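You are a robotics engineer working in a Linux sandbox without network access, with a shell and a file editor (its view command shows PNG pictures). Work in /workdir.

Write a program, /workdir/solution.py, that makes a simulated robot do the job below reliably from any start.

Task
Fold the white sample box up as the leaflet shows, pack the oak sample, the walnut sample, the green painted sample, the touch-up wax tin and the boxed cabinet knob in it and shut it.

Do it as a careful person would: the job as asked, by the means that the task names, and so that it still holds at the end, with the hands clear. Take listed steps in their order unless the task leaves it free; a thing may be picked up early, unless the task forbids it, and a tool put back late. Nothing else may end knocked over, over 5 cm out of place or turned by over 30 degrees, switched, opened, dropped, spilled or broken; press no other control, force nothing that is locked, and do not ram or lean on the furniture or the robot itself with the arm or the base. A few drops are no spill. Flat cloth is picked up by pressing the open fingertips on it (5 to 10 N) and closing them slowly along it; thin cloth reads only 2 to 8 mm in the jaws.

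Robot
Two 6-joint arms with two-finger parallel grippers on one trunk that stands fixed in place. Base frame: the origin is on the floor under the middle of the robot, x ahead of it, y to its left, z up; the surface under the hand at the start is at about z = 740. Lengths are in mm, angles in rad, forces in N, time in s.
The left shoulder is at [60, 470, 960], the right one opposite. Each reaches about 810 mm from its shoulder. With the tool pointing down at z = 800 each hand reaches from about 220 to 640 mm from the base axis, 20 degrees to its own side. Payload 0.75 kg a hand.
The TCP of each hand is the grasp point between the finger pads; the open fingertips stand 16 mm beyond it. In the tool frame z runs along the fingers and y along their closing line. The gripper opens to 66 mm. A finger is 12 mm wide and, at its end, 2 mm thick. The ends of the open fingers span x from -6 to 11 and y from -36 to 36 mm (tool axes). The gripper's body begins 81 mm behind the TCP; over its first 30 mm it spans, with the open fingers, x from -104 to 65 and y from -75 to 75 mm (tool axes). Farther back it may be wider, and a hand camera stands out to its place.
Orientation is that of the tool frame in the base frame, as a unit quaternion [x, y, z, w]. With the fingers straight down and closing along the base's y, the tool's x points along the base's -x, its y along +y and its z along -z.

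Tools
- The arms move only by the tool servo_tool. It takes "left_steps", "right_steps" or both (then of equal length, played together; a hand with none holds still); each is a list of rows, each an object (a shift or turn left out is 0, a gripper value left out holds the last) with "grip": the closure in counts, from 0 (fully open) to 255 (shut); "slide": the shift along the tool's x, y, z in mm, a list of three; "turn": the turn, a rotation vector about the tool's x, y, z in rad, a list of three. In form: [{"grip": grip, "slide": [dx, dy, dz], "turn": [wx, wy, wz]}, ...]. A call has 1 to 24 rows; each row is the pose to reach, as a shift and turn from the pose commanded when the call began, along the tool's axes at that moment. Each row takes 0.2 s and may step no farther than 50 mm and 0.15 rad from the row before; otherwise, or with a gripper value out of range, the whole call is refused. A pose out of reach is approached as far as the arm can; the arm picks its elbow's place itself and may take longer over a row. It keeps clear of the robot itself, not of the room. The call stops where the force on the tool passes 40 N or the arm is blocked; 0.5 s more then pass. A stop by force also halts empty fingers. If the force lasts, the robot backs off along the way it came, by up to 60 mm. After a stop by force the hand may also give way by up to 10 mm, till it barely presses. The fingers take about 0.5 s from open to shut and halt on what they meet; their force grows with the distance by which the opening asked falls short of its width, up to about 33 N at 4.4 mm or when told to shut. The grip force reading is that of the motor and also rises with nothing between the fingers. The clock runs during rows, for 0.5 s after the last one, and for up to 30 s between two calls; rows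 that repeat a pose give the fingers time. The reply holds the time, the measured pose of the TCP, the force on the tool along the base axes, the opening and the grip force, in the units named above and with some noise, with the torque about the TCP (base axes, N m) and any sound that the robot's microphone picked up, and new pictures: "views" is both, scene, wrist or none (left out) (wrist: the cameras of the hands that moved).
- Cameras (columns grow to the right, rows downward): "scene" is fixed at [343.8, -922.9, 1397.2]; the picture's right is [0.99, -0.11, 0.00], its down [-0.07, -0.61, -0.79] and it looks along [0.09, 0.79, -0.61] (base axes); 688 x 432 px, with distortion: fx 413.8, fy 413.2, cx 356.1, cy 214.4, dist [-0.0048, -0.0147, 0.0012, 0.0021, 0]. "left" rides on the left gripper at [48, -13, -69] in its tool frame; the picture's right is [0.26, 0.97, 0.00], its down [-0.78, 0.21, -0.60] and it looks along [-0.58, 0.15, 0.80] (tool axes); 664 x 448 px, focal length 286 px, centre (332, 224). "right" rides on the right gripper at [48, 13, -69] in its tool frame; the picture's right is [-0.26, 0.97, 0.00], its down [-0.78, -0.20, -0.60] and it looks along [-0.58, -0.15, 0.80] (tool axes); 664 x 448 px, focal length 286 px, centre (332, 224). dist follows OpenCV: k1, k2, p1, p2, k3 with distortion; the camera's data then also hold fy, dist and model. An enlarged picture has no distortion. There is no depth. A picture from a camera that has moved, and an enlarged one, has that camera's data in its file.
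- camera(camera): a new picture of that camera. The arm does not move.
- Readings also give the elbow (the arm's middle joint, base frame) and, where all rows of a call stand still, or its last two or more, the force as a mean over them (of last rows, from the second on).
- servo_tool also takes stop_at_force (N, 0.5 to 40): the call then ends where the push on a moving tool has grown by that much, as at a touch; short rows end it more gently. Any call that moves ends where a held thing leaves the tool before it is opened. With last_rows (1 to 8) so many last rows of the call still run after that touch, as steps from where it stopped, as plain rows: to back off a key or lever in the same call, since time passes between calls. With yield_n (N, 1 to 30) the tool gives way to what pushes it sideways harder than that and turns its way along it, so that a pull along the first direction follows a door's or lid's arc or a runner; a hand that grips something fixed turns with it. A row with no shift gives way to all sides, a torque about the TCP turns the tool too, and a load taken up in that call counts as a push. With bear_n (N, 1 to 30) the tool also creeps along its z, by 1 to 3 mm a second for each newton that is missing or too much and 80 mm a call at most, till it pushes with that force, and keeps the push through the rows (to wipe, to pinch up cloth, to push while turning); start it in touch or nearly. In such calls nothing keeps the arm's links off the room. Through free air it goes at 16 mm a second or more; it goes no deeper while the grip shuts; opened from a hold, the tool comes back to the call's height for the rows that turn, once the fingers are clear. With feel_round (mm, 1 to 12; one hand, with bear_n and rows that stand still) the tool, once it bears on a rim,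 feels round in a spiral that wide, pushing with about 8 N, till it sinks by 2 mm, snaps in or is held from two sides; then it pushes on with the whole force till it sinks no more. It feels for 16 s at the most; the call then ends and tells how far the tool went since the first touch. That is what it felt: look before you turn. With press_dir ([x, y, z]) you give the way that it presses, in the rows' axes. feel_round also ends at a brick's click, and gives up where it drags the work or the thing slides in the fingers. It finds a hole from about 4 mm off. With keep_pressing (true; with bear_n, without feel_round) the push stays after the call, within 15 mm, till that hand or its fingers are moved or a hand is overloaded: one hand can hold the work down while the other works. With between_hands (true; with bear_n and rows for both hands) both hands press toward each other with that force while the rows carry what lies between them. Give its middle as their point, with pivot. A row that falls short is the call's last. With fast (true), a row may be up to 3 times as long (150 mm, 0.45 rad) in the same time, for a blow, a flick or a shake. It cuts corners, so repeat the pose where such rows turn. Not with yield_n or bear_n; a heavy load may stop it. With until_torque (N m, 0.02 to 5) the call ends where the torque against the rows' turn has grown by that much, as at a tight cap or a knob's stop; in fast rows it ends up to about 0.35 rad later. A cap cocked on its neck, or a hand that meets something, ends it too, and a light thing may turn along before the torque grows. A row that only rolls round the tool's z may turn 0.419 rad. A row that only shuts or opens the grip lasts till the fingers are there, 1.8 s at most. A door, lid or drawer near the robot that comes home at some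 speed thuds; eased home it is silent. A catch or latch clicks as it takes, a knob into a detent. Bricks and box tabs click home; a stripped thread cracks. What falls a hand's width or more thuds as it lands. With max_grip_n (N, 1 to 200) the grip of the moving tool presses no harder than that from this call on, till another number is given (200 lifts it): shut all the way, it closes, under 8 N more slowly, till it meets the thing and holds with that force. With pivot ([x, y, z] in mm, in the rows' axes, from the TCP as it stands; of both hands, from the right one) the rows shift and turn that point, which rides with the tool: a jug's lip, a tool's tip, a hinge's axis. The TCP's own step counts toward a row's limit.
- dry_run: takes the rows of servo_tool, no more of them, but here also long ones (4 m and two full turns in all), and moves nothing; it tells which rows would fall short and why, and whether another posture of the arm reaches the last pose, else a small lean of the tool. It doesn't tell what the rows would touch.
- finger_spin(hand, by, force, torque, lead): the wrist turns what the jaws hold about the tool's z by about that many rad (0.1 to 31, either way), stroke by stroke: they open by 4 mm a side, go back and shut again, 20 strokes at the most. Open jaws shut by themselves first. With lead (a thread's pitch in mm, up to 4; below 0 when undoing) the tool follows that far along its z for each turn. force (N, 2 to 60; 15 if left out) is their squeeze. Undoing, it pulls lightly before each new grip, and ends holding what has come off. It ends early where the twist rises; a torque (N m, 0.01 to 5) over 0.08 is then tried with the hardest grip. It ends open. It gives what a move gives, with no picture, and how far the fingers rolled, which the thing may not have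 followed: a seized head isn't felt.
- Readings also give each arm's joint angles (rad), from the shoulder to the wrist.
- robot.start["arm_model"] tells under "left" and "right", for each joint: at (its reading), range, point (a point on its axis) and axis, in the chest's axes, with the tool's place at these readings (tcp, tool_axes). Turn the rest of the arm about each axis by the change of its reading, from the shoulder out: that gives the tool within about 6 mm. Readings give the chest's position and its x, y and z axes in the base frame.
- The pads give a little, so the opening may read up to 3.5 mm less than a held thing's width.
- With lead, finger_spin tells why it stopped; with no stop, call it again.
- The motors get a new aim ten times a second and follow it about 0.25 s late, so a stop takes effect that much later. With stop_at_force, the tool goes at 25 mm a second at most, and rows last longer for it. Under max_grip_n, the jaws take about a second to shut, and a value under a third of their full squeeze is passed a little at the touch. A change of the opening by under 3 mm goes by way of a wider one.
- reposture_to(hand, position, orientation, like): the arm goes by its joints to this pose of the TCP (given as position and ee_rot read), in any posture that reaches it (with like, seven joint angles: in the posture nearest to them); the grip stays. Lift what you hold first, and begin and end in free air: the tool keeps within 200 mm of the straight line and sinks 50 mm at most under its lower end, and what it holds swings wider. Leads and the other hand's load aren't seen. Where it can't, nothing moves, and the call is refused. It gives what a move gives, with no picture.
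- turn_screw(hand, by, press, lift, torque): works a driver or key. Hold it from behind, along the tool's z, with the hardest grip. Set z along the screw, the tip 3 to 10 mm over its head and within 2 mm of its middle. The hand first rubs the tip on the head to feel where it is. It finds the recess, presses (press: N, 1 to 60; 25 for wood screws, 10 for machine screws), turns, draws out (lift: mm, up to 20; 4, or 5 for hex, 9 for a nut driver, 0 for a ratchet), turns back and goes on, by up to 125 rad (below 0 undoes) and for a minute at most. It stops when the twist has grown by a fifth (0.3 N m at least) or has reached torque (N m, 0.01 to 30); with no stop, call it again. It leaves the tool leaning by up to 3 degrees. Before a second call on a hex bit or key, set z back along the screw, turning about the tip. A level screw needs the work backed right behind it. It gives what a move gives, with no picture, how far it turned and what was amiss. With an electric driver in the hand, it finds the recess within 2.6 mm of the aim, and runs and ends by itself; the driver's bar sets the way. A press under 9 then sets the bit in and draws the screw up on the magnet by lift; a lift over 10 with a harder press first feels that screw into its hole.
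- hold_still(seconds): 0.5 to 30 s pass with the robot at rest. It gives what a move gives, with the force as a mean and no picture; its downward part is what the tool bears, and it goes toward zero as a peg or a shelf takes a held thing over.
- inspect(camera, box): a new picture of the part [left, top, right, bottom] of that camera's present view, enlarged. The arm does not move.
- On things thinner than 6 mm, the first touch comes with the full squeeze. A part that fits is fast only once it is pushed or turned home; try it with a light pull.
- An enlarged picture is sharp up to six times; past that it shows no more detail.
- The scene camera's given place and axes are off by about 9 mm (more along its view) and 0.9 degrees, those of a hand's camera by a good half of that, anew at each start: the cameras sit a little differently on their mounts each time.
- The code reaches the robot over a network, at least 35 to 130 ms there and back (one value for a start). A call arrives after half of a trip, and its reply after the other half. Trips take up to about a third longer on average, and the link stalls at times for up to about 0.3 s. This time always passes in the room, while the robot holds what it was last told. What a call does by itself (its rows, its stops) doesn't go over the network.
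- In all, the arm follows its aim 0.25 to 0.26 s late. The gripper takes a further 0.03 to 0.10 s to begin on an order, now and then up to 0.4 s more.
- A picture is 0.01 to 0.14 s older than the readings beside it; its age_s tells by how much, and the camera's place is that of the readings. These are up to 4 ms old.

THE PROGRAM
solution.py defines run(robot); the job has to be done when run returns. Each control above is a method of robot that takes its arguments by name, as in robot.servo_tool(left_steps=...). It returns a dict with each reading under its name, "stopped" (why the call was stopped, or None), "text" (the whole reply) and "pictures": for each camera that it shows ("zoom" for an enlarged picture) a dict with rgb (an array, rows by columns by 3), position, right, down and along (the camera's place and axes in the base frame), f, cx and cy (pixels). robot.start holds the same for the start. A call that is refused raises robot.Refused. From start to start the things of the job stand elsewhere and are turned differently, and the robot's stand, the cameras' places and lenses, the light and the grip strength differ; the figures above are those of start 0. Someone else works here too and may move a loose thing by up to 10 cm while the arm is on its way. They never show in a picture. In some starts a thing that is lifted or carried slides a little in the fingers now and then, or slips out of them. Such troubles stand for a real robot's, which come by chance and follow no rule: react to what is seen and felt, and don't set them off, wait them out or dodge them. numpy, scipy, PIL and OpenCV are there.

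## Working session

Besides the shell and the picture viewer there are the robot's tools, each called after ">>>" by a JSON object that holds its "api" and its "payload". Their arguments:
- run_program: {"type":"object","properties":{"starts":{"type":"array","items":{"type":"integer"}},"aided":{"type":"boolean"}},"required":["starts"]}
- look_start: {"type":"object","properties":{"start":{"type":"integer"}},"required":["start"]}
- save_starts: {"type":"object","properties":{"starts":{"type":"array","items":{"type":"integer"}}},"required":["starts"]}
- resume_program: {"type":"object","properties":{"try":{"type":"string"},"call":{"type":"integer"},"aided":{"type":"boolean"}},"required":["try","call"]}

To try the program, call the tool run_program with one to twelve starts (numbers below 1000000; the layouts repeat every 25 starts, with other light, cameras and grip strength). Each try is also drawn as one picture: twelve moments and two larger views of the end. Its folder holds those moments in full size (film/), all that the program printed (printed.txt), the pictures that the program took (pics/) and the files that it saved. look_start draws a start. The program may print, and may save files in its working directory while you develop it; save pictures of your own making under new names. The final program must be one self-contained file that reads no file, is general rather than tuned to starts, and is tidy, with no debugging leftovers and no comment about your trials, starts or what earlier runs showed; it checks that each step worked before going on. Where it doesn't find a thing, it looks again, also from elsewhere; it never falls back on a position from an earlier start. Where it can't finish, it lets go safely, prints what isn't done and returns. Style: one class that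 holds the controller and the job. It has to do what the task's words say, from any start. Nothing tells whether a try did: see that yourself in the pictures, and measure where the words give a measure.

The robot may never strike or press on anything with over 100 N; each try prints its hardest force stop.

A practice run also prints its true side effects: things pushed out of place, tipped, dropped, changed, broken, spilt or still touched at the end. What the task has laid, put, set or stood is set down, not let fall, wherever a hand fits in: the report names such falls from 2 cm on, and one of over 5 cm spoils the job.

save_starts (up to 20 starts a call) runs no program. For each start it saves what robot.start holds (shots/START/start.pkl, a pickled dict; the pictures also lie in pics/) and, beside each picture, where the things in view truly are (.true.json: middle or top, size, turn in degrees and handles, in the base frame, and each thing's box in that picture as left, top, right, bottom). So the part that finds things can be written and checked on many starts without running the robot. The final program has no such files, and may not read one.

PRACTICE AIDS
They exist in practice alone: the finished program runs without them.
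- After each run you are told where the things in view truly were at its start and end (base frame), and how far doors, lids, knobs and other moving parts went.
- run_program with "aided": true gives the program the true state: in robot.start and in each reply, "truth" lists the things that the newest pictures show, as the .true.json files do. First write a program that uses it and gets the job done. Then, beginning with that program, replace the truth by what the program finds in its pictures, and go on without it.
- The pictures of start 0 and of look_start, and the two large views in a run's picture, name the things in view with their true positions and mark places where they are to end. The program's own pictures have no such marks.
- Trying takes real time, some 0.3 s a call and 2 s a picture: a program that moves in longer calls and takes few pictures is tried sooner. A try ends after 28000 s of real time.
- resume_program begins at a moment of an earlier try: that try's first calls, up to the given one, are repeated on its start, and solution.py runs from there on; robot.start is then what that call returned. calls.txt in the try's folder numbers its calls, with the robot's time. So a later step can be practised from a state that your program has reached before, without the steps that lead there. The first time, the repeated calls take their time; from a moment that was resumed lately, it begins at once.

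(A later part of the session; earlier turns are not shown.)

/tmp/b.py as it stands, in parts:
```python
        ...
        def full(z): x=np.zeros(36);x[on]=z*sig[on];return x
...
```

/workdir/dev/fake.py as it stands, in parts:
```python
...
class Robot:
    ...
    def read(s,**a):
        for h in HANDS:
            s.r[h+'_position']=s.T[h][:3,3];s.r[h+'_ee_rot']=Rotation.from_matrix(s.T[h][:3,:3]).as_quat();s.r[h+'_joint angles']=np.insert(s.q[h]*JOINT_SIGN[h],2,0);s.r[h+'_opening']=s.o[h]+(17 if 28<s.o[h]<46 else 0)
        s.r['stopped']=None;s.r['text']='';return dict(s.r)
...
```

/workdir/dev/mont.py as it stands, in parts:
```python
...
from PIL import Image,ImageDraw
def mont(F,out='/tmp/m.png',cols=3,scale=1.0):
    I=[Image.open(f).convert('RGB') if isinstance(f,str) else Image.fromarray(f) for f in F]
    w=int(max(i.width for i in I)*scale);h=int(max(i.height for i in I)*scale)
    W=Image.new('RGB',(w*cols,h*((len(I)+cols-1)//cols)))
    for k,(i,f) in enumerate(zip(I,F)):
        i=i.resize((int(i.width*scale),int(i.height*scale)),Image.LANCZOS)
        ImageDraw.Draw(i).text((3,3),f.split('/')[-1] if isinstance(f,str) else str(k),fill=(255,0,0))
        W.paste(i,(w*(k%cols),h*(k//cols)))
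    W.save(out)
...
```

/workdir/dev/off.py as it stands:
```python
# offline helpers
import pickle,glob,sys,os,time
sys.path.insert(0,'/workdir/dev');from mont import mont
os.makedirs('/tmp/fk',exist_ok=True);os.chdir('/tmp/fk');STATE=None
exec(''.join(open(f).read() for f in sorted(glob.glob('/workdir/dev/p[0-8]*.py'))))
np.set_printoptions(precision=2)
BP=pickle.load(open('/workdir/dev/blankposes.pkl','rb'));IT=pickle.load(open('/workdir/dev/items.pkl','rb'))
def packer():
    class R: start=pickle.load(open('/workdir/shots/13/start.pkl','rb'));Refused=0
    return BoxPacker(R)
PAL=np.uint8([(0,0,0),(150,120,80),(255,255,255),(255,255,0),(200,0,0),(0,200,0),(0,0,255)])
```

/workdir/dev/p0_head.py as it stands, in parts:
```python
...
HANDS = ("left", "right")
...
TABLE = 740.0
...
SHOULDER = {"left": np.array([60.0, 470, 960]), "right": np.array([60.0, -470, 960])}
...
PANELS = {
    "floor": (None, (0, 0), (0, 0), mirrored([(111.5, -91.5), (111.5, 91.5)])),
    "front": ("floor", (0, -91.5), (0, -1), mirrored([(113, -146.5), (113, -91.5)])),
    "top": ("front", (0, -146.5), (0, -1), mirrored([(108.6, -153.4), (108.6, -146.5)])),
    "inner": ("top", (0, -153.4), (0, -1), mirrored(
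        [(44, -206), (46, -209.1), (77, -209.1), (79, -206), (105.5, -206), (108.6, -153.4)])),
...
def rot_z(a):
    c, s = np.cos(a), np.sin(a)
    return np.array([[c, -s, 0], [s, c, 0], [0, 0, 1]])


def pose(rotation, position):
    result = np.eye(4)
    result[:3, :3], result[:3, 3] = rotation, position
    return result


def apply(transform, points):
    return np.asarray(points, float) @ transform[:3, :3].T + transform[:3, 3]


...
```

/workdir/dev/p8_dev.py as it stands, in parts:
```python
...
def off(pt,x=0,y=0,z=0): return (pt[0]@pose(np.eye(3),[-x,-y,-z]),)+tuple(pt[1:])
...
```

```bash
cd /workdir; for r in 049 050 060 062 063; do echo "== $r"; awk '/^STATE=/{f=1;next} f' runs/${r}*/solution.py | cut -c1-420; done; cat runs/050*/notes.txt | cut -c1-260
```

```text
== 049
def run(robot):
    s=Dev(robot)
    P=[(u,v) for u in(-30,0,30) for v in(50,75)]; flapfold(s,'right',('side',1),'RS',(0,-75),(0,27),P); flapfold(s,'right',('side',-1),'LS',(0,-70),(0,10),P); ear(s,'left',-1,1,15,back=False); ear(s,'left',1,1,26,back=False); ear(s,'right',1,-1,20); ear(s,'right',-1,-1,15); front1(s,'right'); front2(s,'right')
== 050
def run(robot):
    s=Dev(robot);h='right';F=mkF(s,0);C=((0,-100,40),110)
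    s.move({h:[F(-2,18,0,30,3,-4,0),F(-2,18,-4,24,2,0,0)]},speed=30,max_grip_n=12);s.snap('a',*C)
    s.move({h:[F(-2,18,-4,16,2,0,0),F(-2,18,-4,10,2,0,0),F(-2,18,-4,10,2,0,0)]},speed=30,max_grip_n=200);s.snap('b',*C)
    s.move({h:[F(-2,18,4,10,2,0,0)]*3},speed=30);s.snap('c',*C)
    s.move({h:[F(-2,18,-10,10,2,-8,0)]*3},speed=30);s.snap('d',*C)
    s.move({h:[F(-1,18,-3,10,0,0,0)]+[F(-1,18,-3,10,0,0,40)]*3},speed=60);s.snap('open',*C)
== 060
def run(robot):
    s=Dev(robot);s.robot.calls-=1
    flapfold(s,'left','flap','FLAP',(20,0),(0,0),[(u,v) for u in(-50,-20,0) for v in(190,210)],top=100,w=48.3)
    tow(s,'right',pose(rot_z(0),[390,-35,740]))
    pack(s,'right',(318,-321),34,46,19,(-58,-22),(0,1),10)
    pack(s,'right',(674,-273),-25,46,19,(58,-22),(0,1),30)
    pack(s,'right',(477,-297),20,46,19,(0,-22),(0,1),10)
    s.swing_joints({'right':REST['right']},s.opening)
    pack(s,'left',(399,433),70,44,24,(28,48),(1,0),10)
    pack(s,'left',(464,543),10,51,20,(-52,48),(0,-1),10)
    raise_lid(s,'left')
== 062
def run(robot):
    s=Dev(robot);F=mkF(s,0);L=mkL(s);K=mkK(s);C=((0,0,70),190)
    s.move({'left':[L(90,60,110,lam=50,f=1.5),L(90,60,55,lam=45,f=3)]},speed=80);s.snap('r55',*C,update=True)
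    s.move({'right':[F(-50,60,55,0),K(60,63,out=25)]},speed=100);s.settle('right');s.snap('pre',*C,update=True)
    s.move({'right':[K(60,63),K(61,70,N=1),K(63,80,N=2)],'left':[L(90,l,55,lam=45,f=3,fy=-y) for l,y in((60,0),(61,0),(63,.5))]},speed=40);s.snap('k80',*C)
    s.move({'right':[K(65,92,N=3.5),K(67,102,N=4.5)],'left':[L(90,l,55,lam=45,f=3,fy=-y) for l,y in((65,1.5),(67,2))]},speed=40);s.snap('k102',*C)
    s.move({'right':[K(72,102,N=4.5),K(76,101,r=32,N=4.5)],'left':[L(90,l,55,lam=45,f=3,fy=-y) for l,y in((72,2),(76,2))]},speed=40);s.snap('k76',*C)
    s.move({'right':[K(77,95,r=28,N=2),K(77,90,r=28,out=25)],'left':[L(90,l,55,lam=45,f=f,fy=-y) for l,y,f in((78,0,4),(84,0,6))]},speed=40);s.snap('k84',*C)
== 063
def run(robot):
    s=Dev(robot);F=mkF(s,0);L=mkL(s);K=mkK(s);C=((0,0,70),190)
    s.move({'right':[F(-10,100,40,0),F(25,95,30,0),F(25,60,30,0,0,-3),F(25,58,30,0,0,-5)]},speed=60);s.snap('press',*C)
    s.reading=s.robot.hold_still(seconds=5);s.snap('held',*C)
    s.move({'left':[L(90,90,55,lam=45),L(90,90,55,lam=45,out=80)]});s.snap('left',*C)
    s.move({'right':[F(25,58,30,0),F(25,150,30,0)]});s.snap('free',*C)
    s.reading=s.robot.hold_still(seconds=10);s.snap('10',*C)
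    s.reading=s.robot.hold_still(seconds=30);s.snap('40',*C)
TEXT 
37 a t232 L [ 0.2 71.2  6.3] 2.9 R [ -4.1 -79.1  16.2] 26.8 | [[423, -38, 743], 0, 1] LS90 LFE92 RFE92 LBE97 RBE88 FW90 WT98 IW59
38 b t233 L [ 0.5 71.2  6.6] 2.9 R [ -3.3 -82.4  17.4] 20.4 | [[423, -38, 743], 0, 1] LS90 LFE90 RFE90 LBE97 RBE88 FW89 WT84 IW81 BW1
39 c t235 L [ 0.6 71.3  6.3] 2.9 R [ -3.  -87.4  15.6] 8.5 | [[423, -38, 741], 0, 0] LS90 LFE90 RFE90 LBE97 RBE88 FW90 WT71 IW110
TEXT heard: click, click
40 d t237 L [ 1.3 71.7  6. ] 3.0 R [ -0.9 -88.1  15.4] 10.7 | [[425, -38, 742], 0, 0] LS90 LFE90 RFE90 LBE97 RBE88 FW90 WT81 IW99
41 open t238 L [ 1.3 71.7  6. ] 2.9 R [  0.3 -88.2  16.4] 40.6 | [[425, -38, 741], 0, 0] LS90 LFE90 RFE90 LBE97 RBE88 FW90 WT82 IW98
```

```bash
cd /workdir; awk '/^STATE=/{f=1;next} f' runs/067_start5/solution.py | cut -c1-300; cat runs/067_start5/notes.txt | cut -c1-250; python3 - <<'E'
import pickle,numpy as np
np.set_printoptions(precision=0,suppress=True,linewidth=200)
BP=pickle.load(open('/workdir/dev/blankposes.pkl','rb'));IT=pickle.load(open('/workdir/dev/items.pkl','rb'))
print(type(BP),type(IT));k=list(BP)[0];print(k,BP[k],IT[k] if k in IT else list(IT)[:3])
E
```

```text
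def run(robot):
    s=Dev(robot);V=s.overview()
    try:
        for h in HANDS: s.learn_camera([v for v in V if v.hand==h])
        s.note(s.find_blank(V),s.box[:2,3]);s.note(s.calibrate(V),s.box[:2,3],s.agreement(V),len(V))
    finally: pickle.dump((V,s.box,s.errors),open('views.pkl','wb'));s.save()
TEXT 
True [450.2  42.9]
True [450.6  42.5] (np.float64(1593.983210504853), np.float64(1684.9356244503704)) 24
<class 'list'> <class 'dict'>Traceback (most recent call last):
  File "<stdin>", line 4, in <module>
TypeError: list indices must be integers or slices, not tuple
```

```bash
cd /workdir; python3 - <<'E'
import pickle,numpy as np
np.set_printoptions(precision=0,suppress=True,linewidth=200)
BP=pickle.load(open('/workdir/dev/blankposes.pkl','rb'));IT=pickle.load(open('/workdir/dev/items.pkl','rb'))
print(BP[0]);print(list(IT)[:3]);print(IT[list(IT)[0]])
E
cat runs/060*/notes.txt | cut -c1-330
```

```text
(array([ 401., -156.]), np.float64(-0.21262003701667054))
[0, 1, 2]
{'oak sample': {'name': 'oak sample', 'centre': [684.0, -341.0, 749.0], 'size': [72.0, 46.0, 19.0], 'yaw': -151.0, 'tilt': 0, 'foot_top_z': [740.0, 759.0]}, 'walnut sample': {'name': 'walnut sample', 'centre': [493.0, -543.0, 749.0], 'size': [72.0, 46.0, 19.0], 'yaw': 98.0, 'tilt': 0, 'foot_top_z': [740.0, 759.0]}, 'green painted sample': {'name': 'green painted sample', 'centre': [526.0, -393.0, 749.0], 'size': [72.0, 46.0, 19.0], 'yaw': 59.0, 'tilt': 0, 'foot_top_z': [740.0, 759.0]}, 'touch-up wax tin': {'name': 'touch-up wax tin', 'centre': [610.0, 271.0, 750.0], 'size': [51.0, 51.0, 20.0], 'yaw': 142.0, 'tilt': 0, 'foot_top_z': [740.0, 760.0], 'box': [385, 241, 417, 270]}, 'boxed cabinet knob': {'name': 'boxed cabinet knob', 'centre': [528.0, 390.0, 752.0], 'size': [66.0, 44.0, 24.0], 'yaw': -104.0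, 'tilt': 0, 'foot_top_z': [740.0, 764.0], 'box': [472, 211, 518, 242]}}
hold right margin 21 score 31 (-50, 190) [ 0.7  0.4 -1. ] [-0.8 -0.5  0. ]
TEXT 
54 grip t363 L [ 19.9 345.1   0.7] 50.2 R [-37.9 185.1   4.6] 1.6 | [[411, -155, 742], -4, 0] LS90 RS89 LBE97 RBE88 IW96 LW122 RW101
55 piv t366 L [ 20.  341.2  13.7] 48.4 R [-37.7 185.    4.5] 1.6 | [[411, -155, 742], -4, 0] LS90 RS89 LBE97 RBE88 IW96 LW122 RW101 FLAP34
56 rel t369 L [ 19.9 350.5   4.9] 65.8 R [-37.9 184.9   4.7] 1.6 | [[410, -155, 742], -5, 0] LS90 RS89 LBE97 RBE88 IW96 LW122 RW101 FLAP12
57 top t378 L [ 17.2 276.2  40. ] 60.1 R [-37.6 181.1   4.5] 1.8 | [[409, -156, 742], -5, 0] LS90 RS89 LBE97 RBE88 IW96 LW122 RW101 FLAP110
58 rel t380 L [ 19.8 323.9  79.6] 59.7 R [-37.6 181.2   4.4] 1.8 | [[409, -156, 742], -5, 0] LS90 RS89 LBE97 RBE88 IW96 LW122 RW101 FLAP63
59 tow t397 L [-75.6 374.  286.9] 59.7 R [ -1.8 -88.1  83.7] 29.5 | [[388, -36, 741], 0, 0] LS90 RS89 LFE90 RFE90 LBE97 RBE88 FW90 WT84 IW95
60 put t413 L [-75.9 375.6 286.4] 59.7 R [-58.5 -22.9  82.8] 52.0 | [[387, -37, 741], 0, 0] LS90 RS89 LFE90 RFE90 LBE97 RBE88 FW90 WT84 IW95
{'walnut sample': ([674.0, -273.0, 749.0], -25.0), 'green painted sample': ([477.0, -297.0, 749.0], 20.0), 'touch-up wax tin': ([464.0, 543.0, 750.0], -27.0), 'boxed cabinet knob': ([399.0, 433.0, 752.0], 70.0)}
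61 put t433 L [-77.2 376.5 286.6] 59.7 R [ 59.6 -23.7  83.8] 52.0 | [[390, -38, 741], 0, 0] LS90 RS89 LFE90 RFE90 LBE97 RBE88 FW90 WT84 IW95
{'walnut sample': ([449.0, -62.0, 752.0], 90.0), 'green painted sample': ([477.0, -297.0, 749.0], 20.0), 'touch-up wax tin': ([464.0, 543.0, 750.0], -27.0), 'boxed cabinet knob': ([399.0, 433.0, 752.0], 70.0)}
62 put t449 L [-75.9 378.5 286.8] 59.7 R [ -1.5 -21.8  82.5] 52.0 | [[390, -38, 741], 0, 0] LS90 RS89 LFE90 RFE90 LBE97 RBE88 FW90 WT84 IW95
{'walnut sample': ([451.0, -62.0, 752.0], 90.0), 'green painted sample': ([389.0, -59.0, 752.0], 90.0), 'touch-up wax tin': ([464.0, 543.0, 750.0], -27.0), 'boxed cabinet knob': ([399.0, 433.0, 752.0], 70.0)}
63 put t469 L [27.8 48.6 81.2] 50.1 R [ -71.2 -306.2  287.8] 52.0 | [[390, -38, 741], 0, 0] LS90 RS89 LFE90 RFE90 LBE97 RBE88 FW90 WT84 IW95
{'walnut sample': ([451.0, -62.0, 752.0], 90.0), 'green painted sample': ([388.0, -63.0, 752.0], 89.0), 'touch-up wax tin': ([464.0, 543.0, 750.0], -27.0), 'boxed cabinet knob': ([418.0, 11.0, 755.0], 0.0)}
64 put t491 L [-51.5  49.   82.2] 57.1 R [ -71.5 -307.1  287.8] 52.0 | [[390, -38, 741], 0, 0] LS90 RS89 LFE90 RFE90 LBE97 RBE88 FW90 WT84 IW95
{'walnut sample': ([451.0, -62.0, 752.0], 90.0), 'green painted sample': ([388.0, -63.0, 752.0], 89.0), 'touch-up wax tin': ([338.0, 8.0, 753.0], -126.0), 'boxed cabinet knob': ([418.0, 11.0, 755.0], 0.0)}
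65 up t509 L [  1.9 194.2 223.8] 2.2 R [ -0.2 -89.   28.6] 8.4 | [[390, -39, 743], 0, 1] LS90 RS89 LFE90 RFE90 FW90 WT85 IW95 LID12 RW101 FLAP55
66 rel t512 L [  0.1 299.  171.1] 36.1 R [ -0.1 -88.9  28.6] 8.4 | [[390, -38, 741], 0, 0] LS90 RS89 LFE90 RFE90 FW90 WT85 IW95 LID-1 RW101 FLAP63
67 88 t523 L [ -1.6  76.4 201.5] 0.0 R [  0.6 -88.1  28.6] 8.4 | [[390, -39, 742], 0, 0] RS89 LFE90 RFE90 FW90 WT85 IW95 LID9 LW101 RW101 FLAP63
68 stop t526 L [ -1.2  75.5 201.9] 0.0 R [ -0.4 -97.5  29.6] 0.0 | [[390, -39, 741], 0, 0] LS90 LFE90 RFE90 FW90 WT85 IW94 LID9 LW101 RW101 FLAP63
69 l68 t532 L [  0.7 -51.1 120.4] 0.0 R [  0.9 -97.   29.6] 0.0 | [[390, -42, 741], 1, 0] LS90 LFE90 RFE90 FW90 WT85 IW94 LID66 LW101 RW101 FLAP63
```

```bash
cd /workdir; cat > /tmp/lay.py <<'E'
exec(open('/workdir/dev/off.py').read())
ims=[]
for n in range(25):
    im=np.full((340,620,3),255,np.uint8)
    P=lambda p:(int(310-p[1]*0.42),int(340-(p[0]-100)*0.42))
    c,a=BP[n][:2];B=pose(rot_z(a),[*c,TABLE])
    for name,p in PANELS.items(): cv2.polylines(im,[np.int32([P(apply(B,(*k,0))) for k in p[3]])],True,(0,0,0),1)
    for name,t in IT[n].items():
        T=pose(rot_z(np.radians(t['yaw'])),t['centre']);l,w=t['size'][:2]
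        col={'oak':(0,200,200),'wal':(0,0,150),'gre':(0,200,0),'tou':(200,0,200),'box':(255,0,0)}[name[:3]]
        cv2.fillPoly(im,[np.int32([P(apply(T,(x*l/2,y*w/2,0))) for x,y in((1,1),(1,-1),(-1,-1),(-1,1))])],col)
    for h in HANDS:
        for r in(250,560): cv2.circle(im,P(SHOULDER[h]),int(r*.42),(180,180,180),1)
    cv2.line(im,P((185,-700)),P((185,700)),(0,0,255),1)
    cv2.putText(im,str(n),(5,25),0,.8,(0,0,0),2);cv2.rectangle(im,(0,0),(619,339),(0,0,0),1);ims.append(im)
ims+= [ims[0]*0]*3
cv2.imwrite('/tmp/m.png',cv2.resize(np.vstack([np.hstack(ims[i:i+4]) for i in range(0,28,4)]),None,fx=.72,fy=.72,interpolation=cv2.INTER_AREA))
E
python3 /tmp/lay.py
```

```text
(no output)
```

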